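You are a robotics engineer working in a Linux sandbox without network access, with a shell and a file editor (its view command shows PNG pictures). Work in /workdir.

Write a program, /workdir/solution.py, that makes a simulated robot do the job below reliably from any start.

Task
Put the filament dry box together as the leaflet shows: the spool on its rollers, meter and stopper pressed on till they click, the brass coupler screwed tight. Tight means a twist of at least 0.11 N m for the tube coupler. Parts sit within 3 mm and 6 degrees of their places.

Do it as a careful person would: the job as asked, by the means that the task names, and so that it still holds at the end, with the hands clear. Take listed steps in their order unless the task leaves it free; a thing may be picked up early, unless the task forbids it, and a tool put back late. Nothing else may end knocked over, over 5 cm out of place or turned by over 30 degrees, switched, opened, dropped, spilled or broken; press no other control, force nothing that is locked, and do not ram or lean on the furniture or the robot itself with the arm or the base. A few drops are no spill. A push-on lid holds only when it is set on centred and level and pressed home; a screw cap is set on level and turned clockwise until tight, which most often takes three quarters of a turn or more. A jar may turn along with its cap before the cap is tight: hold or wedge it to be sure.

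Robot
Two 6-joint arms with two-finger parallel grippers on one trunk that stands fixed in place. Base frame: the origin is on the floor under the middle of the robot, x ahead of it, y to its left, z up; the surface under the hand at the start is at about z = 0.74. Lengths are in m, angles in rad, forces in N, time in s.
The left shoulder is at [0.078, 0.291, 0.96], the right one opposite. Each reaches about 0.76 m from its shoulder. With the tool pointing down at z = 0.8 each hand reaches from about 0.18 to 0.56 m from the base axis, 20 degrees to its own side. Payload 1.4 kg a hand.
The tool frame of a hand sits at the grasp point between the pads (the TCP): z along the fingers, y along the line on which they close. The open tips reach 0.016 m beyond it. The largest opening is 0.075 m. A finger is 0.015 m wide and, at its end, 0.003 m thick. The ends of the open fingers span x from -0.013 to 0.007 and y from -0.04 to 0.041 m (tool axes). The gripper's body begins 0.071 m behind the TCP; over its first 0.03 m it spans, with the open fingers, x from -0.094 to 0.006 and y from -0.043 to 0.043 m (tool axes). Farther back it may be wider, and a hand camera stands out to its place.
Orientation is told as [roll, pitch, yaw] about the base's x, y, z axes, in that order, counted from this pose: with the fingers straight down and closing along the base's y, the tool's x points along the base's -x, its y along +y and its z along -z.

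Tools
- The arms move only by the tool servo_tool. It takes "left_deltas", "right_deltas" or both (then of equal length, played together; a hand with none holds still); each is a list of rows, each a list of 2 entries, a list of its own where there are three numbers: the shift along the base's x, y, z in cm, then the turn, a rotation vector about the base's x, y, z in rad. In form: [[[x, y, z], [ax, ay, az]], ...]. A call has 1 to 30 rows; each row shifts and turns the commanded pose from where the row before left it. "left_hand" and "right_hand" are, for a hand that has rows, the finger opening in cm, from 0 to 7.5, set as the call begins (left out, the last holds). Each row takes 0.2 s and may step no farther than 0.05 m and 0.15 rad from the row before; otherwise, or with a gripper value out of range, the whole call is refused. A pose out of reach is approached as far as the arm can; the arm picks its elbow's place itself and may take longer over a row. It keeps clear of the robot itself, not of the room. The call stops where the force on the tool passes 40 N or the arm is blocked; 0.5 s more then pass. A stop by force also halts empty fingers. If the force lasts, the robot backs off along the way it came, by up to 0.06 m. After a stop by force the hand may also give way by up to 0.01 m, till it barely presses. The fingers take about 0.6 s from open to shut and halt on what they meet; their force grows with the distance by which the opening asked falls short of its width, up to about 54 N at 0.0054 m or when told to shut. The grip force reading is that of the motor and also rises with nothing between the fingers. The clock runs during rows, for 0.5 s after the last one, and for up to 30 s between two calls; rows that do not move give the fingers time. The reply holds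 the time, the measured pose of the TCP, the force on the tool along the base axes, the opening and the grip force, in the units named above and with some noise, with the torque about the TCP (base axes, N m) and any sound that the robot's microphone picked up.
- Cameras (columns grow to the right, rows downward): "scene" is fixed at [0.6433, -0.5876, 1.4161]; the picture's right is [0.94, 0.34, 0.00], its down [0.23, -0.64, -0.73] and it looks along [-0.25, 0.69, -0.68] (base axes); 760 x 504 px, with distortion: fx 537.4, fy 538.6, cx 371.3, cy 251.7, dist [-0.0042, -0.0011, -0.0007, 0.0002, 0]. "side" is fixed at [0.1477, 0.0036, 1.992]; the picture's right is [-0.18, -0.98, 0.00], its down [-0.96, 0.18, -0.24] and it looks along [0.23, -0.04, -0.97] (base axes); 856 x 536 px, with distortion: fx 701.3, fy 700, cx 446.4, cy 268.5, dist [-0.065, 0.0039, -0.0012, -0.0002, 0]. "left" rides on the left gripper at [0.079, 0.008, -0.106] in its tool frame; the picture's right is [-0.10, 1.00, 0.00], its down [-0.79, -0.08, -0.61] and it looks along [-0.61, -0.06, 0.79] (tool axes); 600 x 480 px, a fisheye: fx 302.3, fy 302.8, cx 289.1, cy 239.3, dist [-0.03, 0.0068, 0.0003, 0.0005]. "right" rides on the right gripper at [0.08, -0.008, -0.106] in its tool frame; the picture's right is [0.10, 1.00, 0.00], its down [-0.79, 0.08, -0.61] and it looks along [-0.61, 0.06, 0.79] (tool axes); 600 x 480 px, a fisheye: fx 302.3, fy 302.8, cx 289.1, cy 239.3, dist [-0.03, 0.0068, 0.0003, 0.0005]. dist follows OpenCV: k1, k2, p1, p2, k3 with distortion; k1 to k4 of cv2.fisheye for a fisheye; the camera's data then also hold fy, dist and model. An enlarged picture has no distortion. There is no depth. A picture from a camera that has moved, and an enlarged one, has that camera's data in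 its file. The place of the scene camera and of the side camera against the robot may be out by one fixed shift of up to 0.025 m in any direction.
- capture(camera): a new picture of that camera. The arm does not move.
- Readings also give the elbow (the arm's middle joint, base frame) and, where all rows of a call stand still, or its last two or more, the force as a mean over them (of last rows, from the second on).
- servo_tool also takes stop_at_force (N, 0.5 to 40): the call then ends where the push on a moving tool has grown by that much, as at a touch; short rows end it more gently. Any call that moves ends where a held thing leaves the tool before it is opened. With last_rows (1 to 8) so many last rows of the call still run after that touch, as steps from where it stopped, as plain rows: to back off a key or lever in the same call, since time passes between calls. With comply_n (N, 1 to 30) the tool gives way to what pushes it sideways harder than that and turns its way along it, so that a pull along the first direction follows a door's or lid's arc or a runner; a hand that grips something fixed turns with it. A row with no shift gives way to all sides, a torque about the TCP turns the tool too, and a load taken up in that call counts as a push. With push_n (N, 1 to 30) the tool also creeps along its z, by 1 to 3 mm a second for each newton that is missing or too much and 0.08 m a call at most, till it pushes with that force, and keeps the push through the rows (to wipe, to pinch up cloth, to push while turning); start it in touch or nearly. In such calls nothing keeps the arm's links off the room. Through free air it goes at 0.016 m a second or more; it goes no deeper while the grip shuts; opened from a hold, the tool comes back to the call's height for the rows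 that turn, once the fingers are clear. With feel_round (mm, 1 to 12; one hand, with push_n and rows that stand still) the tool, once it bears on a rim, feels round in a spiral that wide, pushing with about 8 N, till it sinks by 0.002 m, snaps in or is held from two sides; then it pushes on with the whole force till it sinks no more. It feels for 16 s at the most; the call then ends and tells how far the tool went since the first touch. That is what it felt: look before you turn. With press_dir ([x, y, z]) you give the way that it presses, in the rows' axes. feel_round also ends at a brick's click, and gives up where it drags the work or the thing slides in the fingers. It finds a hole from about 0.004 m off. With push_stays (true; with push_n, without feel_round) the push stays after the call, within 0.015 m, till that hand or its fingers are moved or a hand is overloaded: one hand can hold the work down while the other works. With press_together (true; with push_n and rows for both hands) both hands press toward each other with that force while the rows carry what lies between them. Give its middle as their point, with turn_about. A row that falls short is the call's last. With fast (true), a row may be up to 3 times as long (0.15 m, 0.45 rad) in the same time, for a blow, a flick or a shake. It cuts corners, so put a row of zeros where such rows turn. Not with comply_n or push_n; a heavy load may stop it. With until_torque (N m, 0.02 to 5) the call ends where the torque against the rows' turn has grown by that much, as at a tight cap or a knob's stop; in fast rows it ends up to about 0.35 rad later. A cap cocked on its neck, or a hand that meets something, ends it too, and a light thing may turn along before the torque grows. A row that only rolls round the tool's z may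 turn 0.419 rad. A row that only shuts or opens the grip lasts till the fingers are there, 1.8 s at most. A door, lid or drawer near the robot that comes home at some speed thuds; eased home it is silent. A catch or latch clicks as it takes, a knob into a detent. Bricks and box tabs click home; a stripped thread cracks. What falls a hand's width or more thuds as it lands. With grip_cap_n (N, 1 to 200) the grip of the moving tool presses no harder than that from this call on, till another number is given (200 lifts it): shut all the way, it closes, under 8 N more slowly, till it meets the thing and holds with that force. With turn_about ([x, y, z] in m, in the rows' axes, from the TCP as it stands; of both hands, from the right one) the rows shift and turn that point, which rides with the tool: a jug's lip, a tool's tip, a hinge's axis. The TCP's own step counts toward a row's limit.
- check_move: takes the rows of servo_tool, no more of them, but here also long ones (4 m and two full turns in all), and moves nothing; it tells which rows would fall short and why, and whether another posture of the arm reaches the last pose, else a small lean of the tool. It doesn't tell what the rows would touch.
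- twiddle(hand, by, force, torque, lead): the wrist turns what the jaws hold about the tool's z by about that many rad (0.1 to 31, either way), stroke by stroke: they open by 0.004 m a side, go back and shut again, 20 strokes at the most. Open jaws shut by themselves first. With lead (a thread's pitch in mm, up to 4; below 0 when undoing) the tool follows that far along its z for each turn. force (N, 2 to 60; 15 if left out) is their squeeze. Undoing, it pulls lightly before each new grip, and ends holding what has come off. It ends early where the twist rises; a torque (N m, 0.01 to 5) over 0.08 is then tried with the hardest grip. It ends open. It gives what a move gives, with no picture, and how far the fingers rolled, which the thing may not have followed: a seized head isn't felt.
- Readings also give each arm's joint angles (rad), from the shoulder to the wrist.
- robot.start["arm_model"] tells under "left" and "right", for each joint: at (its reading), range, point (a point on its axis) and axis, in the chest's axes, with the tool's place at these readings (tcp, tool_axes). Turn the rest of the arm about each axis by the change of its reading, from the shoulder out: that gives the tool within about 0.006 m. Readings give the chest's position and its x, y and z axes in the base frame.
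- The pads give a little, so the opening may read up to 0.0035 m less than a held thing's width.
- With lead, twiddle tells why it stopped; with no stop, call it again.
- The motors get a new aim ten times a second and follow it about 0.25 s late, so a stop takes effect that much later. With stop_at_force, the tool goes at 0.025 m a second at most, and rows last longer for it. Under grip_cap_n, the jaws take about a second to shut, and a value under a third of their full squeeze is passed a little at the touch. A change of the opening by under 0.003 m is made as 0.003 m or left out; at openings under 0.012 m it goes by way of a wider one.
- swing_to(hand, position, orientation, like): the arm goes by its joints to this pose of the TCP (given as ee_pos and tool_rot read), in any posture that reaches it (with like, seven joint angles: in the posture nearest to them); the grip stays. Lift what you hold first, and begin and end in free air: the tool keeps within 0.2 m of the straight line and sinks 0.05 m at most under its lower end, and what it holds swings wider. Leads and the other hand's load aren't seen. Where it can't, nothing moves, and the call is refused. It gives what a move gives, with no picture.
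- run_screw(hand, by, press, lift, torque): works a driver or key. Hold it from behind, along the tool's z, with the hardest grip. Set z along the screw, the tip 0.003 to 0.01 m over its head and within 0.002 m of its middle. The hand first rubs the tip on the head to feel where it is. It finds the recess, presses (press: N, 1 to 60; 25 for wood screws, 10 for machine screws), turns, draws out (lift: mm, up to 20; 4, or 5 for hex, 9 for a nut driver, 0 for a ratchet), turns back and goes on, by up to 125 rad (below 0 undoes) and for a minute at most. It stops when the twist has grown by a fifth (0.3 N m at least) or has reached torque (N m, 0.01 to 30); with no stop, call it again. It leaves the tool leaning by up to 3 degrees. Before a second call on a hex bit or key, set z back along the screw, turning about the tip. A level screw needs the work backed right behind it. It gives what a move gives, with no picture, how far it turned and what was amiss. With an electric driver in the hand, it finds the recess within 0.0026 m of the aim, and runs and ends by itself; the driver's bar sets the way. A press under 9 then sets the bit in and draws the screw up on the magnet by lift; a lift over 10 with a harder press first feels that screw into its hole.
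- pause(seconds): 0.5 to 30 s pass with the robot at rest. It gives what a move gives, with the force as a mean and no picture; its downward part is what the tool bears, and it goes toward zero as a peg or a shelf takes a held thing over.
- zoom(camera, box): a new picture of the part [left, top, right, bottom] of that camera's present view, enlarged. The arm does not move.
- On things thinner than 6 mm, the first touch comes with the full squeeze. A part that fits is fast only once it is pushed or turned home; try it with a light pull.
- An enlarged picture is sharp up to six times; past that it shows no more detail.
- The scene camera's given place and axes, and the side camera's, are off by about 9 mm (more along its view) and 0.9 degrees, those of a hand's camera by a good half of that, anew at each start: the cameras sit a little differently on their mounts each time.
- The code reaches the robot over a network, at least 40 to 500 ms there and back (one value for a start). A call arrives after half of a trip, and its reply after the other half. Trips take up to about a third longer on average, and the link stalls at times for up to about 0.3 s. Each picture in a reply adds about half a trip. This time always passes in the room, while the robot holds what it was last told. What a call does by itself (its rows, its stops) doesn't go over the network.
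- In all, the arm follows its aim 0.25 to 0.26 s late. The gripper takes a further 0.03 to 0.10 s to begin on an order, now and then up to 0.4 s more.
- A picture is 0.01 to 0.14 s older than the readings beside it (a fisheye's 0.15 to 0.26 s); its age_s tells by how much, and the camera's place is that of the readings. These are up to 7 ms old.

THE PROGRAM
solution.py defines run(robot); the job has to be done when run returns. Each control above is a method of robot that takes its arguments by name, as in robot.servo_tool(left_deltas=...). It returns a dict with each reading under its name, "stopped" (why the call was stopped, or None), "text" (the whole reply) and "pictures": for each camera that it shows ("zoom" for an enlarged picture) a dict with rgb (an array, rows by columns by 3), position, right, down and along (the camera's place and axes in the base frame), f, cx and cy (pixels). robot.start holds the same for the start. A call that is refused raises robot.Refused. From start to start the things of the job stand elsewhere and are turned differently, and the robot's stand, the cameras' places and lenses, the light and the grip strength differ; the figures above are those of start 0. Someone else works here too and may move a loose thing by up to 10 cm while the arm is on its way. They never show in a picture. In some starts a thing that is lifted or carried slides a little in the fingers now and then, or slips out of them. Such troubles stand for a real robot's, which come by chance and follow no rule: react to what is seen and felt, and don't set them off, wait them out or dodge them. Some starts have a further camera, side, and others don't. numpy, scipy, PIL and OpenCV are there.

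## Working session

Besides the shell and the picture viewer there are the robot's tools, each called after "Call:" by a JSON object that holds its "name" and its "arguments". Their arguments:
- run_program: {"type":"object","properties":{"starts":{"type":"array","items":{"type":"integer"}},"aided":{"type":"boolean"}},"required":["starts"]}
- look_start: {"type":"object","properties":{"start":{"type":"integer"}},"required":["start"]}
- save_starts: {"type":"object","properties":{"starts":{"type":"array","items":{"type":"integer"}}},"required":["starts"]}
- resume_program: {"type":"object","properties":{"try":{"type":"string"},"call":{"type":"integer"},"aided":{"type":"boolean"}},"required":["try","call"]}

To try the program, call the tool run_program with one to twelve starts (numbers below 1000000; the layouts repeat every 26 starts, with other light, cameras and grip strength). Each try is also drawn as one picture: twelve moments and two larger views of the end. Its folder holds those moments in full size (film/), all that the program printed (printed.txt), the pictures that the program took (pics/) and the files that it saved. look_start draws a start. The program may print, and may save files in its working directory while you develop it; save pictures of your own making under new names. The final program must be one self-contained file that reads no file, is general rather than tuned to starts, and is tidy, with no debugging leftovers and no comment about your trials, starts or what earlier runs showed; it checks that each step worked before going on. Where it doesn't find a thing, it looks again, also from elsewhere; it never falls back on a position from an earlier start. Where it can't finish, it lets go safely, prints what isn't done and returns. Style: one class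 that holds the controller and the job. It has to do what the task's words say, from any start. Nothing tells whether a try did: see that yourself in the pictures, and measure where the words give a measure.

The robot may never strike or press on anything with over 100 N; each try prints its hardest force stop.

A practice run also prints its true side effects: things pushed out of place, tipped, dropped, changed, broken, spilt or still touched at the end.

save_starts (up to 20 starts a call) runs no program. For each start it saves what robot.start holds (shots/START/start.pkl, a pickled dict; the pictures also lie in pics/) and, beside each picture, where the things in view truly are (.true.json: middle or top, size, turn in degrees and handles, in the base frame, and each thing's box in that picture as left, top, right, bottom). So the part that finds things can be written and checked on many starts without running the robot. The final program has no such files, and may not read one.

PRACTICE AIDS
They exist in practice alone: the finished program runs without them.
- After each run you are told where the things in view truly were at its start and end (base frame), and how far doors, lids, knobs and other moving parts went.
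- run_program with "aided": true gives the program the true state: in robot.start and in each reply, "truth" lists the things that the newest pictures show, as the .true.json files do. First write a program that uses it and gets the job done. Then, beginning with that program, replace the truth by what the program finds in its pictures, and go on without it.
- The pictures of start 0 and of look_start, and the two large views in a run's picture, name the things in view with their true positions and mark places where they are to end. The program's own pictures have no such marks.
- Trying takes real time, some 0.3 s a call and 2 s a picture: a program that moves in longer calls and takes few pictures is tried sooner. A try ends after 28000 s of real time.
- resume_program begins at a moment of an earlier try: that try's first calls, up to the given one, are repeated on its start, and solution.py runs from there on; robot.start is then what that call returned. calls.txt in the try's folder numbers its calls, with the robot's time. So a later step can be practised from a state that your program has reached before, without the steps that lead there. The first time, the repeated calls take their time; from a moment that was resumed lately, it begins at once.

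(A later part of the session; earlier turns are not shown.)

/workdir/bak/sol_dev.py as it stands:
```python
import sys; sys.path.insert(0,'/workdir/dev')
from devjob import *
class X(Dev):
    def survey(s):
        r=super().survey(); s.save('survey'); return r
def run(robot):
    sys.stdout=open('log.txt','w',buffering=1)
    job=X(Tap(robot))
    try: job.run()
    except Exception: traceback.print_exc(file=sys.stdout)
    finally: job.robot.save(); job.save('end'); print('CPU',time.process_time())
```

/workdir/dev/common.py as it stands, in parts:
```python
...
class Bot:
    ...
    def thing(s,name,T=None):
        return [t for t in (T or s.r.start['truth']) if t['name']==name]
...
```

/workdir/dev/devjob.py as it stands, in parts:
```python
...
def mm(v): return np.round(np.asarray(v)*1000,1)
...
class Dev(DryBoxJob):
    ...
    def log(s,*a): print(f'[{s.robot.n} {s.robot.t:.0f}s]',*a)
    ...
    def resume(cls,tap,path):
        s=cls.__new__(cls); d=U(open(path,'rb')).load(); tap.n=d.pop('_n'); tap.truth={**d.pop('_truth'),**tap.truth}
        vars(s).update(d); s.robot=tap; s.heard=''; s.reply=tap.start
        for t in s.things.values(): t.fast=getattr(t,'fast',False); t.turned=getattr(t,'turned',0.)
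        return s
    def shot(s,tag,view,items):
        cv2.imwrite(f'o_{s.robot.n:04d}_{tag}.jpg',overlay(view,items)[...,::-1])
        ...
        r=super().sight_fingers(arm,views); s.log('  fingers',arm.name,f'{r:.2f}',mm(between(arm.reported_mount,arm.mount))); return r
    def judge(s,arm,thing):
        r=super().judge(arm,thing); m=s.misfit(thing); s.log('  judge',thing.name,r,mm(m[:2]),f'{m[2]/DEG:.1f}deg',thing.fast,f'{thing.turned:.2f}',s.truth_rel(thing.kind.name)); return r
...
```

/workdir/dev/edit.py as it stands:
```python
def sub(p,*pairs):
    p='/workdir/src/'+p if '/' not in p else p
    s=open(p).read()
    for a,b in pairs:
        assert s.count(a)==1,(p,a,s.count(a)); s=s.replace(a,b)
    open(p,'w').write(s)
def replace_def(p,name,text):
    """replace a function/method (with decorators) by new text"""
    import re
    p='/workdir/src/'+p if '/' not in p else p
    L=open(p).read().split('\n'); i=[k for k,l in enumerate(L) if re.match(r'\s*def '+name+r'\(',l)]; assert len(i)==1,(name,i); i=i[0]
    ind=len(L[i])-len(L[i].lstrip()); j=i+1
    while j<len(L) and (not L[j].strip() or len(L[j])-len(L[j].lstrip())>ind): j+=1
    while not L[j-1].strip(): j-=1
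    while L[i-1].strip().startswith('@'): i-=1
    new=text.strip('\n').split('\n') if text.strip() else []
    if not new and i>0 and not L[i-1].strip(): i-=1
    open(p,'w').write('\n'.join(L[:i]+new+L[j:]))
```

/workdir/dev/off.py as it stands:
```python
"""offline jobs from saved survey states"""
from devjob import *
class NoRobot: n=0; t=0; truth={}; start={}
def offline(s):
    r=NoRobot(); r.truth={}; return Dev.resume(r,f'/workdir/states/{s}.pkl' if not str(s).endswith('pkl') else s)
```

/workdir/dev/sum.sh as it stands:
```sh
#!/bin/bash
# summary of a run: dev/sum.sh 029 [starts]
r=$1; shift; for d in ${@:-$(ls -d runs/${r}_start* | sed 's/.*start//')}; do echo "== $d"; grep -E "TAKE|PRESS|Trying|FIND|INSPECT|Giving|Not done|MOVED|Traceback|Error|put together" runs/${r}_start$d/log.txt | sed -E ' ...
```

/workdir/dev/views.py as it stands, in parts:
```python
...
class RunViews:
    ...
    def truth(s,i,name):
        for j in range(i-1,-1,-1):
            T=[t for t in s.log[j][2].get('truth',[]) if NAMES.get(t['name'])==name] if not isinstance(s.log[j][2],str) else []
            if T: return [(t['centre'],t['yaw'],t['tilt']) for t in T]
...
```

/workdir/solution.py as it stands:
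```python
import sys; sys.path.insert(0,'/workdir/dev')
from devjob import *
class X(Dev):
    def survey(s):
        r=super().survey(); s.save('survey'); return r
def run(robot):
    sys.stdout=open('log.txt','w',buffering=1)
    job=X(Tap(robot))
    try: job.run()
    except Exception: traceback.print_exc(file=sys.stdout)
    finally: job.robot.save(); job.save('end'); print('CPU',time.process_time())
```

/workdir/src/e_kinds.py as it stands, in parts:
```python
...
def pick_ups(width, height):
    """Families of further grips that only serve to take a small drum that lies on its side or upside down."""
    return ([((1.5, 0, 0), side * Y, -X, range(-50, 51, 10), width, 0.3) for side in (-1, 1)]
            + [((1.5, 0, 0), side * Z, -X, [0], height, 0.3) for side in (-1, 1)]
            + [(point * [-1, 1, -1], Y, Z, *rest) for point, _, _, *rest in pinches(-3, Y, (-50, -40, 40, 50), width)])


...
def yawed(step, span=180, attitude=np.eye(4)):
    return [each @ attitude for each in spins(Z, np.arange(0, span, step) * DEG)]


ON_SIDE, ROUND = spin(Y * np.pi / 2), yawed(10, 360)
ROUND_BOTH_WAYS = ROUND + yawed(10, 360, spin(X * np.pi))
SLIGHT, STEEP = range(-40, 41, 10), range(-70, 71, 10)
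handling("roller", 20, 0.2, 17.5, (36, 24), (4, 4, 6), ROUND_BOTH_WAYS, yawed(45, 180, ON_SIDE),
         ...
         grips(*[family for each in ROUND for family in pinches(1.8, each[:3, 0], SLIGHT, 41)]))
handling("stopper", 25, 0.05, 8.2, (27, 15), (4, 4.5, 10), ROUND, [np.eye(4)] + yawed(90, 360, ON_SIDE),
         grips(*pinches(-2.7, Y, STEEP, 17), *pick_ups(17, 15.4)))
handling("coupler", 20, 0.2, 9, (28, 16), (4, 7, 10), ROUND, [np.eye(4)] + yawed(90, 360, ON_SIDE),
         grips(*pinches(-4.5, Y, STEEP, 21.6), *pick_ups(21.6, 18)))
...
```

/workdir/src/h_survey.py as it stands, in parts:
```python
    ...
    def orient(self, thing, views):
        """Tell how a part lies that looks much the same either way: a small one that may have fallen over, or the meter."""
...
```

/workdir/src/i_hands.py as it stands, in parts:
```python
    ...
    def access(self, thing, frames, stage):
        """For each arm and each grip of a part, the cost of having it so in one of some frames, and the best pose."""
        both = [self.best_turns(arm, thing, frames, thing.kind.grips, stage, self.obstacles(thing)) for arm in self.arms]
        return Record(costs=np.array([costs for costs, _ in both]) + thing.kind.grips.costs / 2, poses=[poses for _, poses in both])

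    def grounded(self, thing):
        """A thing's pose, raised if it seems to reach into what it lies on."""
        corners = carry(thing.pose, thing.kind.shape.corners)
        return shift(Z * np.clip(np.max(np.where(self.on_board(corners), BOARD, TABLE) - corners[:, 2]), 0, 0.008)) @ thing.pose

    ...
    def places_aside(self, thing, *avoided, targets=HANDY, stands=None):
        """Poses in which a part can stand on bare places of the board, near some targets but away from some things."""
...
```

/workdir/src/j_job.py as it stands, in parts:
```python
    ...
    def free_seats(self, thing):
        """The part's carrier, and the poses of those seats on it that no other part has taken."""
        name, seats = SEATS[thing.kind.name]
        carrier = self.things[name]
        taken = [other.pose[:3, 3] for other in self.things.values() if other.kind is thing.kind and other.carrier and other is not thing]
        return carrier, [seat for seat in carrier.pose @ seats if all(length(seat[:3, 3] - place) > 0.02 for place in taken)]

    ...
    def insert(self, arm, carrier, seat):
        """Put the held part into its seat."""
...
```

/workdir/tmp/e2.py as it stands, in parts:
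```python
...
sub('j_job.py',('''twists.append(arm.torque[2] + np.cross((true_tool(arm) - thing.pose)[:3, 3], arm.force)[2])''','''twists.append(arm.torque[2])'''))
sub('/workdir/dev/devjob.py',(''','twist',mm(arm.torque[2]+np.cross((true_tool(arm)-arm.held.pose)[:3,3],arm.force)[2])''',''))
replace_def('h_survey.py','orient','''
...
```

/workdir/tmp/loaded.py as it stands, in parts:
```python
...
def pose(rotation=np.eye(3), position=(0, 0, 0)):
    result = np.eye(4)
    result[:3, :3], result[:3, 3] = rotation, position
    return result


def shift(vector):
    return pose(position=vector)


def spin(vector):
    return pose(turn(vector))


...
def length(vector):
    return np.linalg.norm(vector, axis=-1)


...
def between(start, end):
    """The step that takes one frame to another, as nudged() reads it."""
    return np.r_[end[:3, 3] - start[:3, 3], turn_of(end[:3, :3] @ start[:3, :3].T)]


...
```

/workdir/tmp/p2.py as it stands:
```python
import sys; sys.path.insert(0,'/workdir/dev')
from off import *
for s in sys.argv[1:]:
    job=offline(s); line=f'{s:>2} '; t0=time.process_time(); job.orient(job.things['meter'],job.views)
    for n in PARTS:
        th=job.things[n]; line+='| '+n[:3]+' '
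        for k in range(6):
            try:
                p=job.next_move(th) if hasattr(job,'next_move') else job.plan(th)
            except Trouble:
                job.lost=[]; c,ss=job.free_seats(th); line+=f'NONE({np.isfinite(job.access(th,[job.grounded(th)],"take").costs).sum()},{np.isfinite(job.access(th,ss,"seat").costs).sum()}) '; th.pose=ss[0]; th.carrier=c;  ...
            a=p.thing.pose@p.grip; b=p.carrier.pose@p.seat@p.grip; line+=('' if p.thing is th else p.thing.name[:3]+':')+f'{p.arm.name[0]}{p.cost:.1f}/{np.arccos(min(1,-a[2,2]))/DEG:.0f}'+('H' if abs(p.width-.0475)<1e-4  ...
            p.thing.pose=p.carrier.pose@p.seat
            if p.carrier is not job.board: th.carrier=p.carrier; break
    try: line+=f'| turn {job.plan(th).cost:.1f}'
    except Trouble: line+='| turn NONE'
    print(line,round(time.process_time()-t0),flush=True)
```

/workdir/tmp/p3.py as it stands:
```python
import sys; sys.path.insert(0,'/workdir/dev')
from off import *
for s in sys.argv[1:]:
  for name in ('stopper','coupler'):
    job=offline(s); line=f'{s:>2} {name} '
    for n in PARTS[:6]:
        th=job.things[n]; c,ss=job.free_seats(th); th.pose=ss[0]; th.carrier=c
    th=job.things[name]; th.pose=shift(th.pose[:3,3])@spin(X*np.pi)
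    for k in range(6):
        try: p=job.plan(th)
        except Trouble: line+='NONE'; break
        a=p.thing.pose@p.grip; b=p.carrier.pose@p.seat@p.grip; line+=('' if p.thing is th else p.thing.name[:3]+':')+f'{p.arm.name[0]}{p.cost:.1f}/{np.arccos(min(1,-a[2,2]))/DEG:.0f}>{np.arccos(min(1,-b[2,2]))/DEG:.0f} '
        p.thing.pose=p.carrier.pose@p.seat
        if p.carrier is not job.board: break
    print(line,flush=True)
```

```bash
cd /workdir; cp tmp/s24.pkl states/24.pkl; python3 - <<'EOF'
import sys; sys.path.insert(0,'/workdir/dev')
from edit import *
sub('/workdir/dev/devjob.py',('''        return s
    def shot''','''        for a in s.arms: a.mishaps=getattr(a,'mishaps',[]); a.adrift=getattr(a,'adrift',False)
        return s
    def shot'''),
('''    def judge(s,arm,thing):''','''    def orient(s,thing,views):
        p=thing.pose; super().orient(thing,views); a=length(between(p,thing.pose)[3:])/DEG
        if a>1: s.log('  ORIENT',thing.name,f'by {a:.0f} now {np.arccos(np.clip(thing.pose[2,2],-1,1))/DEG:.0f}',[t['tilt'] for t in s.robot.truth.get(thing.name,[])])
    def judge(s,arm,thing):'''))
EOF
(timeout 550 python3 tmp/p3.py 0 5 9 19 > tmp/p3.out 2>&1 &) ; timeout 550 python3 tmp/p2.py 8 10 16 20 23 11 24 | grep -v ORIENT; cat tmp/p3.out
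```

```text
 8 | rol r0.5/25 | rol r0.8/20 | car r0.3/19 | car r8.5/51 r4.7/50 l0.2/0 | spo r0.0/1 | hoo l1.0/41 | sto r5.4/15 l2.0/40 | met l2.4/3 l0.3/10 | cou r0.8/20 | turn 2.7 122
10 | rol r0.6/10 | rol r0.3/17 | car l0.2/14 | car r0.2/21 | spo r0.4/5 | hoo r1.5/45 | sto l4.8/6 r1.7/50 | met r0.5/18 | cou r1.2/29 | turn 4.8 27
16 | rol sto:r3.7/29 met:r0.5/9 r0.1/1 | rol r0.1/15 | car r0.0/2 | car r0.6/30 | spo r5.2/1H r0.0/5 | hoo r1.4/40 | sto r1.8/50 | met r0.5/20 | cou r0.2/9 | turn 3.6 16
20 | rol sto:r3.5/8 r0.8/9 | rol r0.1/10 | car r0.0/1 | car l1.5/30 | spo r0.1/8 | hoo r1.9/50 | sto r3.5/30 | met r3.3/10 r0.5/20 | cou r0.5/9 | turn 3.3 104
23 | rol sto:l4.4/13 r0.0/2 | rol r4.6/38 r0.1/0 | car r0.6/18 | car r0.1/9 | spo r0.0/0 | hoo l1.0/40 | sto r1.8/50 | met r0.6/2 | cou r0.7/14 | turn 2.4 21
11 | rol r1.2/31 | rol r0.8/31 | car l0.3/20 | car r6.6/7 r4.1/50 r0.5/20 | spo r0.7/5 | hoo l1.9/50 | sto l1.4/33 | met r1.0/36 | cou l1.2/17 | turn 4.7 14
24 | rol met:r1.2/29 r0.8/30 | rol r0.4/14 | car r0.1/10 | car r0.8/20 | spo r0.3/4 | hoo r1.7/50 | sto r0.7/29 | met r0.4/20 | cou r0.6/11 | turn 4.8 12
 0 stopper NONE
 0 coupler NONE
 5 stopper NONE
 5 coupler NONE
 9 stopper NONE
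 9 coupler NONE
19 stopper NONE
19 coupler NONE
```

```bash
cd /workdir; cat > tmp/p4.py <<'EOF'
import sys; sys.path.insert(0,'/workdir/dev')
from off import *
job=offline(0)
for n in PARTS[:6]:
    th=job.things[n]; c,ss=job.free_seats(th); th.pose=ss[0]; th.carrier=c
th=job.things['stopper']; th.pose=shift(th.pose[:3,3])@spin(X*np.pi)
t=job.access(th,[job.grounded(th)],'take'); print(t.costs)
for pl in job.places_aside(th)[:6]:
    s=job.access(th,[pl],'take'); print(mm(pl[:3,3]),pl[:3,2],s.costs[:,-4:].ravel(),s.costs[:,:15].min(0))
EOF
python3 tmp/p4.py
```

```text
[[inf inf inf inf inf inf inf inf inf inf inf inf inf inf inf inf inf inf inf inf inf inf inf inf inf inf inf inf inf inf inf inf inf inf inf inf inf inf inf inf inf
  inf inf]
 [inf inf inf inf inf inf inf inf inf inf inf inf inf inf inf inf inf inf inf inf inf inf inf inf inf inf inf inf inf inf inf inf inf inf inf inf inf inf inf inf inf
  inf inf]]
[ 331.6 -127.4  753.7] [0. 0. 1.] [inf inf inf inf inf inf inf inf] [inf inf 0.8 0.6 0.4 0.2 0.1 0.1 0.2 0.2 0.4 inf inf inf inf]
[349.   52.4 753.8] [0. 0. 1.] [inf inf inf inf inf inf inf inf] [inf inf 0.8 0.6 0.4 0.2 0.1 0.1 0.1 0.2 0.4 inf inf inf inf]
[365.5 157.2 753.8] [0. 0. 1.] [inf inf inf inf inf inf inf inf] [inf inf 0.8 0.6 0.4 0.2 0.1 0.1 0.1 0.2 0.4 inf inf inf inf]
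[ 331.6 -127.4  754.4] [1. 0. 0.] [inf inf inf inf inf inf inf inf] [inf inf inf inf inf inf inf inf inf inf inf inf inf inf inf]
[349.   52.4 754.5] [1. 0. 0.] [inf inf inf inf inf inf inf inf] [inf inf inf inf inf inf inf inf inf inf inf inf inf inf inf]
[365.5 157.2 754.5] [1. 0. 0.] [inf inf inf inf inf inf inf inf] [0.5 inf inf inf inf inf inf inf inf inf inf inf inf inf inf]
```

```bash
cd /workdir; sed -i 's/th=job.things\[name\]; th.pose=shift(th.pose\[:3,3\])@spin(X\*np.pi)/th=job.things[name]; th.pose=shift(job.places_aside(th)[int(s)%3][:3,3])@spin(X*np.pi)/' tmp/p3.py; python3 tmp/p3.py 0 5 9 19; cat >> tmp/p4.py <<'EOF'
th.pose=shift(job.places_aside(th)[0][:3,3])@spin(X*np.pi)
t=job.access(th,[job.grounded(th)],'take'); print(t.costs[:,-4:],t.costs[:,:15].min(0))
for pl in job.places_aside(th)[6:]:
    s=job.access(th,[pl],'take'); print(mm(pl[:3,3]),pl[:3,2],s.costs[:,-4:].ravel(),s.costs[:,:15].min(0))
EOF
python3 tmp/p4.py | tail -12
```

```text
 0 stopper NONE
 0 coupler NONE
 5 stopper NONE
 5 coupler NONE
 9 stopper NONE
 9 coupler NONE
19 stopper NONE
19 coupler NONE
[365.5 157.2 754.5] [1. 0. 0.] [inf inf inf inf inf inf inf inf] [0.5 inf inf inf inf inf inf inf inf inf inf inf inf inf inf]
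[[0.9 0.6 inf inf]
 [2.2 0.6 inf inf]] [inf inf inf inf inf inf inf inf inf inf inf inf inf inf inf]
[ 331.6 -127.4  754.4] [0. 1. 0.] [inf inf inf inf inf inf inf 0.8] [0.5 inf inf inf inf inf inf inf inf inf inf 1.  0.8 0.6 0.4]
[349.   52.4 754.5] [0. 1. 0.] [inf inf inf inf inf inf 1.  0.8] [1.6 1.3 inf inf inf inf inf inf inf inf inf inf 0.8 0.6 0.4]
[365.5 157.2 754.5] [0. 1. 0.] [inf inf inf inf inf inf inf 0.8] [inf inf inf inf inf inf inf inf inf inf inf inf inf 0.6 0.4]
[ 331.6 -127.4  754.4] [-1.  0.  0.] [inf inf inf inf inf inf inf inf] [inf inf inf inf inf inf inf inf inf inf inf inf inf inf 0.5]
[349.   52.4 754.5] [-1.  0.  0.] [inf inf inf inf inf inf inf inf] [inf inf inf inf inf inf inf inf inf inf inf inf inf inf 0.4]
[365.5 157.2 754.5] [-1.  0.  0.] [inf inf inf inf inf inf inf inf] [1.6 1.5 inf inf inf inf inf inf inf inf inf inf inf 0.7 0.4]
[ 331.6 -127.4  754.4] [-0. -1.  0.] [inf inf 1.  0.8 inf inf inf inf] [0.7 inf inf inf inf inf inf inf inf inf inf inf 0.8 0.6 0.5]
[349.   52.4 754.5] [-0. -1.  0.] [inf inf inf 0.8 inf inf inf inf] [0.7 inf inf inf inf inf inf inf inf inf inf 1.  0.8 0.6 0.5]
[365.5 157.2 754.5] [-0. -1.  0.] [inf inf inf inf inf inf inf inf] [inf inf inf inf inf inf inf inf inf inf inf inf 0.8 0.6 0.8]
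```

```bash
cd /workdir; sed -i 's/pinches(-3, Y, (-50, -40, 40, 50), width)/pinches(-3, Y, (-70, -60, -20, 20, 30, 60, 70), width)/' src/e_kinds.py; python3 tmp/p3.py 0 5 9 19 | cut -c1-100
```

```text
 0 stopper NONE
 0 coupler NONE
 5 stopper NONE
 5 coupler NONE
 9 stopper NONE
 9 coupler NONE
19 stopper NONE
19 coupler NONE
```

```bash
cd /workdir; cat > tmp/p4.py <<'EOF'
import sys; sys.path.insert(0,'/workdir/dev')
from off import *
job=offline(0)
for n in PARTS[:6]:
    th=job.things[n]; c,ss=job.free_seats(th); th.pose=ss[0]; th.carrier=c
th=job.things['stopper']
th.pose=shift(job.places_aside(th)[0][:3,3])@spin(X*np.pi)
t=job.access(th,[job.grounded(th)],'take'); print(t.costs[:,-7:].min(0))
for pl in job.places_aside(th)[3::3]:
    s=job.access(th,[pl],'take'); print(mm(pl[:3,3]),pl[:3,2],s.costs[:,-7:].min(0))
print(job.access(th,job.free_seats(th)[1],'seat').costs[:,:15].min(0))
EOF
python3 tmp/p4.py
```

```text
[inf inf 0.2 0.3 0.4 inf inf]
[ 331.6 -127.4  754.4] [1. 0. 0.] [inf inf inf inf inf inf 0.5]
[ 331.6 -127.4  754.4] [0. 1. 0.] [0.7 inf inf inf inf 0.6 0.5]
[ 331.6 -127.4  754.4] [-1.  0.  0.] [inf inf inf inf inf inf inf]
[ 331.6 -127.4  754.4] [-0. -1.  0.] [0.5 inf inf inf inf 0.6 0.4]
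[5.1 3.  0.9 0.7 0.5 inf inf inf inf 1.2 0.7 1.  inf inf inf]
```

```bash
cd /workdir; python3 - <<'EOF'
import sys; sys.path.insert(0,'/workdir/dev')
from edit import *
sub('e_kinds.py',('(-70, -60, -20, 20, 30, 60, 70)','(-50, -40, 20, 30)'),
('''(4, 4.5, 10), ROUND, [np.eye(4)] + yawed(90, 360, ON_SIDE),''','''(4, 4.5, 10), ROUND, ANY_WAY_DOWN,'''),
('''(4, 7, 10), ROUND, [np.eye(4)] + yawed(90, 360, ON_SIDE),''','''(4, 7, 10), ROUND, ANY_WAY_DOWN,'''),
('''SLIGHT, STEEP =''','''ANY_WAY_DOWN = [np.eye(4)] + yawed(90, 360, ON_SIDE) + yawed(180, 360, spin(X * 110 * DEG))      # the last drop on their side
SLIGHT, STEEP ='''))
EOF
sed -i 's/        p.thing.pose=p.carrier.pose@p.seat$/        p.thing.pose=p.carrier.pose@p.seat; z=p.thing.pose[:3,2]\n        if z[2]<-.2: p.thing.pose=pose(swing(z,unit(z*[1,1,0]))@p.thing.pose[:3,:3],p.thing.pose[:3,3]-Z*.002)/' tmp/p3.py; python3 tmp/p3.py 0 5 9 19 | cut -c1-100
```

```text
 0 stopper r7.7/30>78 l2.1/50>40 
 0 coupler r7.0/30>68 l1.8/50>40 
 5 stopper r10.4/30>98 l7.5/0>nan r4.8/30>61 
 5 coupler r9.0/30>98 l3.1/51>40 
 9 stopper r9.3/30>82 l6.1/10>170 l3.3/50>40 
 9 coupler r7.4/30>86 l2.1/50>40 
19 stopper r8.1/50>62 l1.8/50>40 
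19 coupler l7.1/30>86 r2.2/40>51 /workdir/tmp/p3.py:12: RuntimeWarning: invalid value encountered in arccos
  a=p.thing.pose@p.grip; b=p.carrier.pose@p.seat@p.grip; line+=('' if p.thing is th else p.thing.name[:3]+':')+f'{p.arm.name[0]}{p.cost:.1f}/{np.arccos(min(1,-a[2,2]))/DEG:.0f}>{np.arccos(min(1,-b[2,2]))/DEG:.0f} '
```

```bash
cd /workdir; cp bak/sol_dev.py solution.py; rm -rf bak/src_030; cp -r src bak/src_030
python3 -c "
import sys; sys.path.insert(0,'/workdir/dev')
from devjob import *; print('ok')"; df -h /workdir | tail -1
```

```text
ok
/dev/vda        252G  5.5G   76G   7% /
```

Call:
{"name": "run_program", "arguments": {"starts": [11,19,20,24,25,5,7], "aided": true}}

```text
start 11: the program ran to its end; ended at 1512 s after 858 calls; force stops 0; side effects: none; picture: runs/030_start11/film.png
truly, at the start (base frame, m): roller base middle [0.536, 0.006, 0.76], turned -85.0 degrees; spool roller middle [0.469, -0.174, 0.756], turned -164.0 degrees; desiccant cartridge middle [0.335, -0.005, 0.775], turned 146.0 degrees; spool roller middle [0.551, -0.318, 0.75], turned -119.0 degrees; desiccant cartridge middle [0.284, 0.133, 0.751], turned 44.0 degrees; sample spool middle [0.537, -0.19, 0.809], turned -91.0 degrees; clear hood middle [0.492, 0.217, 0.829], turned -1.0 degrees; humidity meter middle [0.301, -0.083, 0.752], turned 133.0 degrees; outlet stopper middle [0.296, -0.181, 0.748], turned -84.0 degrees; tube coupler middle [0.377, 0.293, 0.755], turned -80.0 degrees; roller rest middle [0.381, -0.181, 0.752], turned -91.0 degrees; dry box kit board middle [0.462, 0.012, 0.743], turned -91.0 degrees; spool cradle middle [0.537, -0.19, 0.753], turned -91.0 degrees; folded blue t-shirt middle [0.455, 0.445, 0.771], turned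 -89.0 degrees; folded blue t-shirt middle [0.465, 0.449, 0.75], turned -91.0 degrees
truly, at the end (base frame, m): roller base middle [0.564, 0.002, 0.76], turned -95.0 degrees; spool roller middle [0.561, -0.034, 0.768], turned 85.0 degrees; desiccant cartridge middle [0.571, 0.079, 0.783], turned -95.0 degrees; spool roller middle [0.567, 0.039, 0.768], turned -95.0 degrees; desiccant cartridge middle [0.557, -0.076, 0.783], turned -96.0 degrees; sample spool middle [0.562, 0.002, 0.825], turned -95.0 degrees; clear hood middle [0.564, 0.002, 0.837], turned 84.0 degrees; humidity meter middle [0.557, -0.06, 0.905], turned 83.0 degrees; outlet stopper middle [0.59, 0.045, 0.905], turned -28.0 degrees; tube coupler middle [0.556, 0.079, 0.906], turned 154.0 degrees; folded blue t-shirt middle [0.455, 0.445, 0.771], turned -89.0 degrees; folded blue t-shirt middle [0.465, 0.449, 0.75], turned -91.0 degrees; blue t-shirt middle [0.488, -0.499, 0.777], its own corners (two of the hem, then the upper outer ends) [[0.464, -0.528, 0.745], [0.475, -0.469, 0.745], [0.458, -0.41, 0.745], [0.534, -0.545, 0.745]], the middle of its top edge [0.502, -0.472, 0.804], 19% lying open; shirt basket middle [0.48, -0.49, 0.77], turned -90.0 degrees; roller rest middle [0.382, -0.181, 0.752], turned -92.0 degrees

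start 19: the program ran to its end; ended at 1331 s after 791 calls; force stops 0; side effects: none; picture: runs/030_start19/film.png
truly, at the start (base frame, m): roller base middle [0.385, -0.014, 0.76], turned -76.0 degrees; spool roller middle [0.284, -0.216, 0.759], turned -90.0 degrees; desiccant cartridge middle [0.5, 0.052, 0.775], turned 99.0 degrees; spool roller middle [0.284, -0.276, 0.759], turned -90.0 degrees; desiccant cartridge middle [0.483, -0.123, 0.775], turned -1.0 degrees; sample spool middle [0.366, -0.37, 0.8], turned -90.0 degrees; clear hood middle [0.385, 0.155, 0.829], turned 0.0 degrees; humidity meter middle [0.205, -0.308, 0.753], turned 30.0 degrees; outlet stopper middle [0.366, 0.233, 0.754], turned -3.0 degrees; tube coupler middle [0.314, 0.242, 0.753], turned 152.0 degrees; folded blue t-shirt middle [0.355, 0.395, 0.771], turned -89.0 degrees; folded blue t-shirt middle [0.365, 0.399, 0.75], turned -91.0 degrees; dry box kit board middle [0.36, -0.05, 0.743], turned -90.0 degrees; roller rest middle [0.284, -0.245, 0.752], turned -90.0 degrees; spool cradle middle [0.44, -0.25, 0.753], turned -90.0 degrees; dry box leaflet middle [0.683, 0.0, 0.873], turned -85.0 degrees
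truly, at the end (base frame, m): roller base middle [0.383, -0.015, 0.76], turned -76.0 degrees; spool roller middle [0.375, 0.02, 0.768], turned -76.0 degrees; desiccant cartridge middle [0.403, -0.09, 0.783], turned 104.0 degrees; spool roller middle [0.393, -0.05, 0.768], turned -76.0 degrees; desiccant cartridge middle [0.365, 0.061, 0.783], turned 104.0 degrees; sample spool middle [0.384, -0.015, 0.825], turned -76.0 degrees; clear hood middle [0.383, -0.015, 0.837], turned 104.0 degrees; humidity meter middle [0.398, -0.075, 0.905], turned 104.0 degrees; outlet stopper middle [0.394, 0.035, 0.905], turned 149.0 degrees; tube coupler middle [0.35, 0.055, 0.906], turned 102.0 degrees; blue t-shirt middle [0.388, -0.554, 0.776], its own corners (two of the hem, then the upper outer ends) [[0.364, -0.583, 0.745], [0.374, -0.524, 0.745], [0.358, -0.465, 0.745], [0.434, -0.599, 0.745]], the middle of its top edge [0.402, -0.527, 0.803], 19% lying open; folded blue t-shirt middle [0.355, 0.395, 0.771], turned -89.0 degrees; shirt basket middle [0.38, -0.545, 0.77], turned -90.0 degrees; folded blue t-shirt middle [0.365, 0.399, 0.75], turned -91.0 degrees; roller rest middle [0.284, -0.246, 0.752], turned -90.0 degrees; spool cradle middle [0.44, -0.25, 0.753], turned -90.0 degrees

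start 20: the program ran to its end; ended at 2154 s after 794 calls; force stops 0; side effects: none; picture: runs/030_start20/film.png
truly, at the start (base frame, m): roller base middle [0.48, -0.106, 0.76], turned -92.0 degrees; spool roller middle [0.369, -0.269, 0.759], turned -92.0 degrees; desiccant cartridge middle [0.35, 0.109, 0.775], turned -103.0 degrees; spool roller middle [0.354, -0.333, 0.758], turned 1.0 degrees; desiccant cartridge middle [0.362, -0.065, 0.775], turned 97.0 degrees; sample spool middle [0.511, -0.415, 0.802], turned 126.0 degrees; clear hood middle [0.512, 0.091, 0.829], turned 3.0 degrees; humidity meter middle [0.591, -0.175, 0.754], turned 176.0 degrees; outlet stopper middle [0.282, 0.002, 0.748], turned -91.0 degrees; tube coupler middle [0.323, 0.037, 0.755], turned 88.0 degrees; roller rest middle [0.368, -0.298, 0.752], turned -92.0 degrees; dry box kit board middle [0.45, -0.106, 0.743], turned -92.0 degrees; folded blue t-shirt middle [0.455, 0.345, 0.771], turned -89.0 degrees; blue t-shirt middle [0.488, -0.602, 0.776], its own corners (two of the hem, then the upper outer ends) [[0.464, -0.63, 0.745], [0.475, -0.571, 0.745], [0.459, -0.512, 0.745], [0.534, -0.647, 0.745]], the middle of its top edge [0.502, -0.576, 0.804], 19% lying open; shirt basket middle [0.48, -0.591, 0.77], turned -90.0 degrees; folded blue t-shirt middle [0.465, 0.349, 0.75], turned -91.0 degrees
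truly, at the end (base frame, m): roller base middle [0.481, -0.106, 0.76], turned -92.0 degrees; spool roller middle [0.483, -0.07, 0.768], turned -92.0 degrees; desiccant cartridge middle [0.484, -0.028, 0.783], turned 87.0 degrees; spool roller middle [0.48, -0.143, 0.768], turned 88.0 degrees; desiccant cartridge middle [0.479, -0.185, 0.783], turned 88.0 degrees; sample spool middle [0.479, -0.106, 0.825], turned -92.0 degrees; clear hood middle [0.482, -0.106, 0.837], turned -92.0 degrees; humidity meter middle [0.881, -0.559, 0.748], turned -100.0 degrees; outlet stopper middle [0.458, -0.151, 0.905], turned 128.0 degrees; tube coupler middle [0.323, 0.037, 0.755], turned 88.0 degrees; roller rest middle [0.368, -0.298, 0.752], turned -92.0 degrees; blue t-shirt middle [0.488, -0.602, 0.776], its own corners (two of the hem, then the upper outer ends) [[0.464, -0.63, 0.745], [0.475, -0.571, 0.745], [0.459, -0.512, 0.745], [0.534, -0.647, 0.745]], the middle of its top edge [0.502, -0.576, 0.804], 19% lying open; folded blue t-shirt middle [0.455, 0.345, 0.771], turned -89.0 degrees; shirt basket middle [0.48, -0.592, 0.77], turned -90.0 degrees; folded blue t-shirt middle [0.465, 0.349, 0.75], turned -91.0 degrees; spool cradle middle [0.526, -0.291, 0.753], turned -96.0 degrees

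start 24: the program ran to its end; ended at 1218 s after 704 calls; force stops 0; side effects: none; picture: runs/030_start24/film.png
truly, at the start (base frame, m): roller base middle [0.486, -0.096, 0.76], turned -89.0 degrees; spool roller middle [0.349, -0.379, 0.754], turned -11.0 degrees; desiccant cartridge middle [0.583, -0.195, 0.775], turned -86.0 degrees; spool roller middle [0.456, -0.325, 0.756], turned 98.0 degrees; desiccant cartridge middle [0.378, -0.149, 0.775], turned 7.0 degrees; sample spool middle [0.538, -0.295, 0.809], turned -89.0 degrees; clear hood middle [0.515, 0.112, 0.829], turned 160.0 degrees; humidity meter middle [0.594, -0.077, 0.754], turned -95.0 degrees; outlet stopper middle [0.361, 0.102, 0.754], turned -73.0 degrees; tube coupler middle [0.293, 0.119, 0.752], turned 135.0 degrees; roller rest middle [0.382, -0.292, 0.752], turned -89.0 degrees; dry box kit board middle [0.456, -0.096, 0.743], turned -89.0 degrees; spool cradle middle [0.538, -0.295, 0.753], turned -89.0 degrees; folded blue t-shirt middle [0.455, 0.345, 0.771], turned -89.0 degrees; folded blue t-shirt middle [0.465, 0.349, 0.75], turned -91.0 degrees
truly, at the end (base frame, m): roller base middle [0.489, -0.093, 0.76], turned -89.0 degrees; spool roller middle [0.488, -0.057, 0.768], turned -89.0 degrees; desiccant cartridge middle [0.489, -0.015, 0.783], turned -89.0 degrees; spool roller middle [0.49, -0.129, 0.768], turned 91.0 degrees; desiccant cartridge middle [0.49, -0.17, 0.783], turned -89.0 degrees; sample spool middle [0.488, -0.093, 0.825], turned -89.0 degrees; clear hood middle [0.488, -0.092, 0.837], turned 91.0 degrees; humidity meter middle [0.489, -0.154, 0.905], turned 91.0 degrees; outlet stopper middle [0.509, -0.046, 0.905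], turned -41.0 degrees; tube coupler middle [0.471, -0.016, 0.906], turned -12.0 degrees; folded blue t-shirt middle [0.455, 0.345, 0.771], turned -89.0 degrees; blue t-shirt middle [0.488, -0.599, 0.777], its own corners (two of the hem, then the upper outer ends) [[0.464, -0.628, 0.745], [0.475, -0.569, 0.745], [0.458, -0.51, 0.745], [0.534, -0.645, 0.745]], the middle of its top edge [0.502, -0.572, 0.804], 19% lying open; shirt basket middle [0.48, -0.59, 0.77], turned -90.0 degrees; roller rest middle [0.382, -0.292, 0.752], turned -89.0 degrees; folded blue t-shirt middle [0.465, 0.349, 0.75], turned -91.0 degrees; spool cradle middle [0.538, -0.295, 0.753], turned -89.0 degrees

start 25: the program ran to its end; ended at 1085 s after 616 calls; force stops 0; side effects: none; picture: runs/030_start25/film.png
truly, at the start (base frame, m): roller base middle [0.492, -0.097, 0.76], turned -89.0 degrees; spool roller middle [0.433, -0.422, 0.75], turned 39.0 degrees; desiccant cartridge middle [0.597, 0.002, 0.775], turned 78.0 degrees; spool roller middle [0.349, -0.38, 0.754], turned -167.0 degrees; desiccant cartridge middle [0.579, -0.158, 0.775], turned 13.0 degrees; sample spool middle [0.544, -0.297, 0.809], turned -89.0 degrees; clear hood middle [0.485, 0.108, 0.829], turned 1.0 degrees; humidity meter middle [0.3, -0.26, 0.752], turned 30.0 degrees; outlet stopper middle [0.325, 0.16, 0.754], turned 155.0 degrees; tube coupler middle [0.393, -0.205, 0.755], turned 168.0 degrees; roller rest middle [0.388, -0.293, 0.752], turned -89.0 degrees; dry box kit board middle [0.462, -0.098, 0.743], turned -89.0 degrees; folded blue t-shirt middle [0.455, 0.345, 0.771], turned -89.0 degrees; spool cradle middle [0.544, -0.297, 0.753], turned -89.0 degrees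; folded blue t-shirt middle [0.465, 0.35, 0.75], turned -91.0 degrees
truly, at the end (base frame, m): roller base middle [0.494, -0.095, 0.76], turned -89.0 degrees; spool roller middle [0.494, -0.059, 0.768], turned 91.0 degrees; desiccant cartridge middle [0.493, -0.017, 0.783], turned 90.0 degrees; spool roller middle [0.495, -0.132, 0.768], turned -89.0 degrees; desiccant cartridge middle [0.495, -0.173, 0.783], turned 90.0 degrees; sample spool middle [0.494, -0.095, 0.825], turned -89.0 degrees; clear hood middle [0.494, -0.095, 0.837], turned -90.0 degrees; humidity meter middle [0.494, -0.033, 0.905], turned -90.0 degrees; outlet stopper middle [0.472, -0.141, 0.905], turned 44.0 degrees; tube coupler middle [0.51, -0.17, 0.907], turned -174.0 degrees; blue t-shirt middle [0.488, -0.599, 0.777], its own corners (two of the hem, then the upper outer ends) [[0.464, -0.628, 0.745], [0.475, -0.569, 0.745], [0.458, -0.51, 0.745], [0.534, -0.645, 0.745]], the middle of its top edge [0.502, -0.572, 0.804], 19% lying open; shirt basket middle [0.48, -0.59, 0.77], turned -90.0 degrees; roller rest middle [0.388, -0.293, 0.752], turned -89.0 degrees; folded blue t-shirt middle [0.455, 0.345, 0.771], turned -89.0 degrees; folded blue t-shirt middle [0.465, 0.35, 0.75], turned -91.0 degrees; spool cradle middle [0.545, -0.296, 0.753], turned -89.0 degrees

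start 5: the program ran to its end; ended at 1454 s after 811 calls; force stops 0; side effects: none; picture: runs/030_start5/film.png
truly, at the start (base frame, m): roller base middle [0.456, 0.033, 0.76], turned 12.0 degrees; spool roller middle [0.299, -0.294, 0.754], turned 42.0 degrees; desiccant cartridge middle [0.311, -0.078, 0.775], turned -109.0 degrees; spool roller middle [0.334, -0.226, 0.759], turned -88.0 degrees; desiccant cartridge middle [0.523, -0.09, 0.775], turned 101.0 degrees; sample spool middle [0.439, -0.247, 0.806], turned 125.0 degrees; clear hood middle [0.417, 0.233, 0.829], turned -19.0 degrees; humidity meter middle [0.282, 0.007, 0.754], turned 152.0 degrees; outlet stopper middle [0.282, 0.263, 0.754], turned -129.0 degrees; tube coupler middle [0.365, 0.121, 0.755], turned 14.0 degrees; roller rest middle [0.333, -0.195, 0.752], turned -88.0 degrees; dry box kit board middle [0.401, 0.003, 0.743], turned -88.0 degrees; spool cradle middle [0.489, -0.194, 0.753], turned -88.0 degrees; folded blue t-shirt middle [0.405, 0.445, 0.771], turned -89.0 degrees; folded blue t-shirt middle [0.415, 0.45, 0.75], turned -91.0 degrees
truly, at the end (base frame, m): roller base middle [0.459, 0.032, 0.76], turned 12.0 degrees; spool roller middle [0.423, 0.025, 0.768], turned -168.0 degrees; desiccant cartridge middle [0.383, 0.016, 0.783], turned -168.0 degrees; spool roller middle [0.495, 0.039, 0.768], turned 12.0 degrees; desiccant cartridge middle [0.535, 0.047, 0.783], turned -168.0 degrees; sample spool middle [0.459, 0.032, 0.825], turned -168.0 degrees; clear hood middle [0.46, 0.033, 0.837], turned -168.0 degrees; humidity meter middle [0.282, 0.007, 0.754], turned 152.0 degrees; outlet stopper middle [0.426, 0.338, 0.748], turned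 -116.0 degrees; tube coupler middle [0.366, 0.121, 0.755], turned 14.0 degrees; folded blue t-shirt middle [0.405, 0.445, 0.771], turned -89.0 degrees; folded blue t-shirt middle [0.415, 0.45, 0.75], turned -91.0 degrees; blue t-shirt middle [0.438, -0.499, 0.777], its own corners (two of the hem, then the upper outer ends) [[0.414, -0.528, 0.745], [0.425, -0.469, 0.745], [0.408, -0.41, 0.745], [0.484, -0.545, 0.745]], the middle of its top edge [0.452, -0.472, 0.804], 19% lying open; shirt basket middle [0.43, -0.49, 0.77], turned -90.0 degrees; roller rest middle [0.333, -0.196, 0.752], turned -88.0 degrees

start 7: the program ran to its end; ended at 1370 s after 689 calls; force stops 0; side effects: none; picture: runs/030_start7/film.png
truly, at the start (base frame, m): roller base middle [0.485, 0.049, 0.76], turned -88.0 degrees; spool roller middle [0.453, -0.257, 0.754], turned -7.0 degrees; desiccant cartridge middle [0.335, 0.003, 0.775], turned 109.0 degrees; spool roller middle [0.344, -0.143, 0.758], turned -99.0 degrees; desiccant cartridge middle [0.388, -0.059, 0.775], turned -153.0 degrees; sample spool middle [0.544, -0.285, 0.794], turned 176.0 degrees; clear hood middle [0.499, 0.232, 0.829], turned 178.0 degrees; humidity meter middle [0.352, 0.25, 0.754], turned 110.0 degrees; outlet stopper middle [0.564, -0.068, 0.754], turned -88.0 degrees; tube coupler middle [0.574, 0.093, 0.755], turned -131.0 degrees; blue t-shirt middle [0.487, -0.454, 0.776], its own corners (two of the hem, then the upper outer ends) [[0.463, -0.482, 0.745], [0.474, -0.423, 0.745], [0.459, -0.364, 0.745], [0.533, -0.5, 0.745]], the middle of its top edge [0.502, -0.427, 0.803], 19% lying open; shirt basket middle [0.479, -0.444, 0.77], turned -90.0 degrees; dry box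 kit board middle [0.455, 0.048, 0.743], turned -88.0 degrees; folded blue t-shirt middle [0.455, 0.495, 0.771], turned -89.0 degrees; folded blue t-shirt middle [0.465, 0.499, 0.75], turned -91.0 degrees; roller rest middle [0.387, -0.15, 0.752], turned -88.0 degrees
truly, at the end (base frame, m): roller base middle [0.485, 0.048, 0.76], turned -88.0 degrees; spool roller middle [0.487, 0.011, 0.768], turned 92.0 degrees; desiccant cartridge middle [0.488, -0.03, 0.783], turned 93.0 degrees; spool roller middle [0.484, 0.084, 0.768], turned -88.0 degrees; desiccant cartridge middle [0.483, 0.125, 0.783], turned -88.0 degrees; sample spool middle [0.484, 0.048, 0.825], turned -88.0 degrees; clear hood middle [0.485, 0.048, 0.837], turned 91.0 degrees; humidity meter middle [0.487, -0.014, 0.905], turned 91.0 degrees; outlet stopper middle [0.506, 0.095, 0.905], turned -77.0 degrees; tube coupler middle [0.467, 0.124, 0.906], turned 168.0 degrees; folded blue t-shirt middle [0.455, 0.495, 0.771], turned -89.0 degrees; folded blue t-shirt middle [0.465, 0.499, 0.75], turned -91.0 degrees; blue t-shirt middle [0.488, -0.455, 0.776], its own corners (two of the hem, then the upper outer ends) [[0.463, -0.483, 0.745], [0.475, -0.424, 0.745], [0.46, -0.364, 0.745], [0.533, -0.501, 0.745]], the middle of its top edge [0.503, -0.428, 0.803], 19% lying open; shirt basket middle [0.48, -0.445, 0.77], turned -91.0 degrees; roller rest middle [0.387, -0.148, 0.752], turned -89.0 degrees
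```

```bash
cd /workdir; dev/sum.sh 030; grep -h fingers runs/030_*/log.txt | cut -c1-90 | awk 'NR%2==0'
```

```text
== 11
40 rol1 R 1.30/23|72 rol2 R 0.83/27|102 car1 L 0.31/21|140 car2 R 7.29/5 to board|164 car2 L 3.86/50 to board|188 car2 R 0.46/19|234 INSP*|242 spool R 0.73/5|324 INSPECT ['spool']|328 INSP*|333 hood L 1.57/50|391 INSPECT ['hood']|394 stopper L 1.37/32|458 PRESS stopper L 8.95/35|470 meter R 1.13/35|499 PRESS meter R 8.87/25|511 coupler L 0.59/18|577 MOVED hood to [547.   8. 837.]|581 coupler L 5.32/47|601 coupler L 4.58/30|630 INSPECT ['coupler']|633 coupler L 4.79/35|660 coupler L 4.99/42|689 coupler L 5.71/41|714 coupler L 5.24/39|741 coupler L 5.19/50|769 coupler L 7.74/45|785 INSPECT ['coupler']|793 coupler L 5.12/40|821 coupler L 5.21/49|850 INSP*|The dry box is put together.
== 19
38 rol1 R 0.49/9|81 rol2 R 0.11/1|118 car1 L 0.70/19|!! the car1 slipped out of the fingers.|134 FIND car1 [411.7 -85.6 846.4]|145 car1 R 0.37/20|177 car2 R 1.40/39|219 INSP*|225 spool R 0.00/1|270 INSP*|275 hood L 1.06/35|327 stopper L 0.25/4|354 PRESS stopper L 4.95/15|366 meter R 3.13/22 to board|387 meter R 0.55/10|!! the hood doesn't take the meter.|508 FIND hood [391.2  -9.7 753.4]|516 INSPECT ['hood']|519 meter R 0.63/10|548 PRESS meter R 4.61/15|564 coupler L 0.34/9|597 coupler L 2.28/10|629 coupler L 2.38/10|662 coupler L 2.38/10|694 coupler L 2.00/0|725 coupler L 2.00/0|761 coupler L 2.15/0|781 INSP*|The dry box is put together.
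== 20
41 rol1 R 1.04/10|75 rol2 R 0.05/8|110 car1 R 0.00/1|144 INSPECT ['car1']|147 stopper L 3.14/1 to board|!! the stopper lies otherwise than it seemed.|151 car2 R 2.29/9 to board|175 car2 R 0.23/20|204 INSP*|210 spool R 0.07/10|254 INSP*|259 hood R 1.89/50|309 stopper R 4.36/0 to board|332 stopper R 1.57/50|369 PRESS stopper R 4.54/5|383 meter R 3.53/21 to board|!! the meter slipped out of the fingers.|396 FIND meter [ 563.4 -333.8 1088.5]|!! the meter was not found.|439 FIND meter [ 563.4 -333.8 1088.5]|!! the meter was not found.|484 FIND meter [ 563.4 -333.8 1088.5]|!! the meter was not found.|527 FIND meter [ 563.4 -333.8 1088.5]|!! the meter was not found.|573 FIND meter [ 563.4 -333.8 1088.5]|!! the meter was not found.|617 FIND meter [ 563.4 -333.8 1088.5]|!! the meter was not found.|660 FIND meter [ 563.4 -333.8 1088.5]|!! the meter was not found.|706 FIND meter [ 563.4 -333.8 1088.5]|!! the meter was not found.|748 FIND meter [ 563.4 -333.8 1088.5]|!! the meter was not found.|Giving up: the meter could not be fitted.|Not done: meter, coupler.
== 24
42 meter R 1.17/29 to board|63 rol1 R 0.82/30|107 rol2 R 0.48/14|139 car1 R 0.06/10|170 car2 R 0.88/19|199 INSP*|205 spool R 0.26/5|235 INSP*|240 hood R 1.66/45|303 INSPECT ['hood']|306 stopper R 0.75/28|338 PRESS stopper R 7.71/25|351 meter R 0.42/19|386 PRESS meter R 5.55/15|399 coupler R 0.63/17|457 coupler R 4.54/39|484 coupler R 4.47/39|511 coupler R 4.55/37|538 coupler R 4.63/38|567 coupler R 4.78/39|615 coupler R 5.15/40|640 coupler R 5.00/37|669 coupler R 5.07/39|697 INSP*|The dry box is put together.
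== 25
40 rol1 R 0.37/7|76 rol2 R 0.67/22|116 car1 R 0.58/19|152 car2 R 4.24/50 to board|173 car2 R 0.27/19|214 INSP*|220 spool R 0.23/5|260 INSP*|265 hood R 1.74/48|310 stopper R 0.54/19|339 PRESS stopper R 4.88/15|350 meter R 0.83/22|381 PRESS meter R 7.07/25|396 coupler R 0.39/8|431 coupler R 3.72/30|458 coupler R 3.78/30|486 coupler R 3.80/30|514 coupler R 3.84/30|542 coupler R 3.75/30|573 coupler R 3.85/30|609 INSP*|The dry box is put together.
== 5
42 rol1 R 0.21/14|75 rol2 R 0.63/19|114 car1 L 0.06/9|153 car2 L 1.65/40|190 INSP*|196 spool R 0.18/5|228 INSP*|236 hood L 0.72/34|282 stopper L 0.70/30|!! the hood doesn't take the stopper.|397 FIND hood [452.4  37.9 750.2]|405 INSPECT ['hood']|412 stopper L 0.76/29|!! the hood doesn't take the stopper.|495 FIND hood [453.1  35.3 751.1]|504 INSPECT ['hood']|508 stopper L 1.00/28|!! the hood doesn't take the stopper.|597 FIND hood [454.5  38.2 752.3]|606 INSPECT ['hood']|609 stopper R 1.10/38|!! the hood doesn't take the stopper.|693 FIND hood [453.8  36.9 750.3]|703 INSPECT ['hood']|706 stopper L 1.11/29|!! the L hand met something.|!! the stopper slipped out of the fingers.|778 FIND stopper [388.3 201.2 824.9]|!! the stopper can't be grasped as it seems to lie.|786 FIND stopper [417.3 341.2 747.9]|!! the stopper can't be grasped as it seems to lie.|794 FIND stopper [417.3 343.2 747.5]|!! the stopper can't be grasped as it seems to lie.|802 FIND stopper [417.1 342.8 755.6]|!! the stopper can't be grasped as it seems to lie.|Giving up: the stopper could not be fitted.|Not done: stopper, meter, coupler.
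== 7
39 coupler L 1.11/29 to board|61 rol1 R 1.23/17|99 rol2 L 0.53/16|144 car1 R 0.31/19|177 car2 L 0.53/20|223 INSP*|229 spool R 4.90/4 to board|!! the R arm doesn't reach there.|253 spool L 0.13/0|285 INSP*|290 hood L 2.51/49|332 stopper R 3.94/18 to board|353 stopper L 0.56/20|384 PRESS stopper L 6.86/25|397 meter L 0.81/28|431 PRESS meter R 7.78/25|445 coupler L 0.33/9|492 coupler L 3.62/20|519 coupler L 3.38/20|548 coupler L 3.39/20|!! no clear way for the L arm.|548 coupler L 3.39/20|579 coupler L 3.48/30|609 coupler L 3.38/20|636 coupler L 3.63/30|663 coupler L 3.59/20|682 INSP*|The dry box is put together.
[7 15s]   fingers right 0.77 [-0.1  0.3 10.9  3.  -1.8 -3.3]
[26 69s]   fingers left 0.54 [-12.7   2.2  10.5   2.5  -3.6  -3.9]
[7 14s]   fingers right 0.68 [ 0.1 -1.8 -0.1 -1.6 -2.9 -1.9]
[25 61s]   fingers left 0.55 [ 4.4 -0.4 -4.3  0.1  6.6  1.1]
[4 12s]   fingers right 0.67 [ 1.3 -3.2  6.8  4.6 -0.9 -3.2]
[24 68s]   fingers left 0.40 [-3.6 -1.   4.2 -0.5 -0.8  3.6]
Trying again: the meter slipped out of the fingers.
[8 18s]   fingers right 0.79 [-3.4  0.   1.2 -0.7  4.5  9.3]
[30 87s]   fingers left 0.67 [ 7.4  2.2 -5.3  3.  -5.5  2.2]
[7 15s]   fingers right 0.73 [-1.6 -2.1 -1.9 -0.6 -4.1 -2.4]
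[27 75s]   fingers left 0.47 [-7.4 -0.1  3.9  0.8 -3.3  3.2]
[7 15s]   fingers right 0.76 [-4.5 -4.1 -4.4 -0.3 -0.5  5. ]
[26 66s]   fingers left 0.67 [ 1.7  3.2 -0.5 -4.6 -1.1  8.1]
[4 11s]   fingers right 0.60 [-8.3  0.9  2.4 -5.7  0.4 -0.9]
[23 60s]   fingers left 0.58 [-1.6 -3.2  8.3 -5.3 -2.6  2.2]
```

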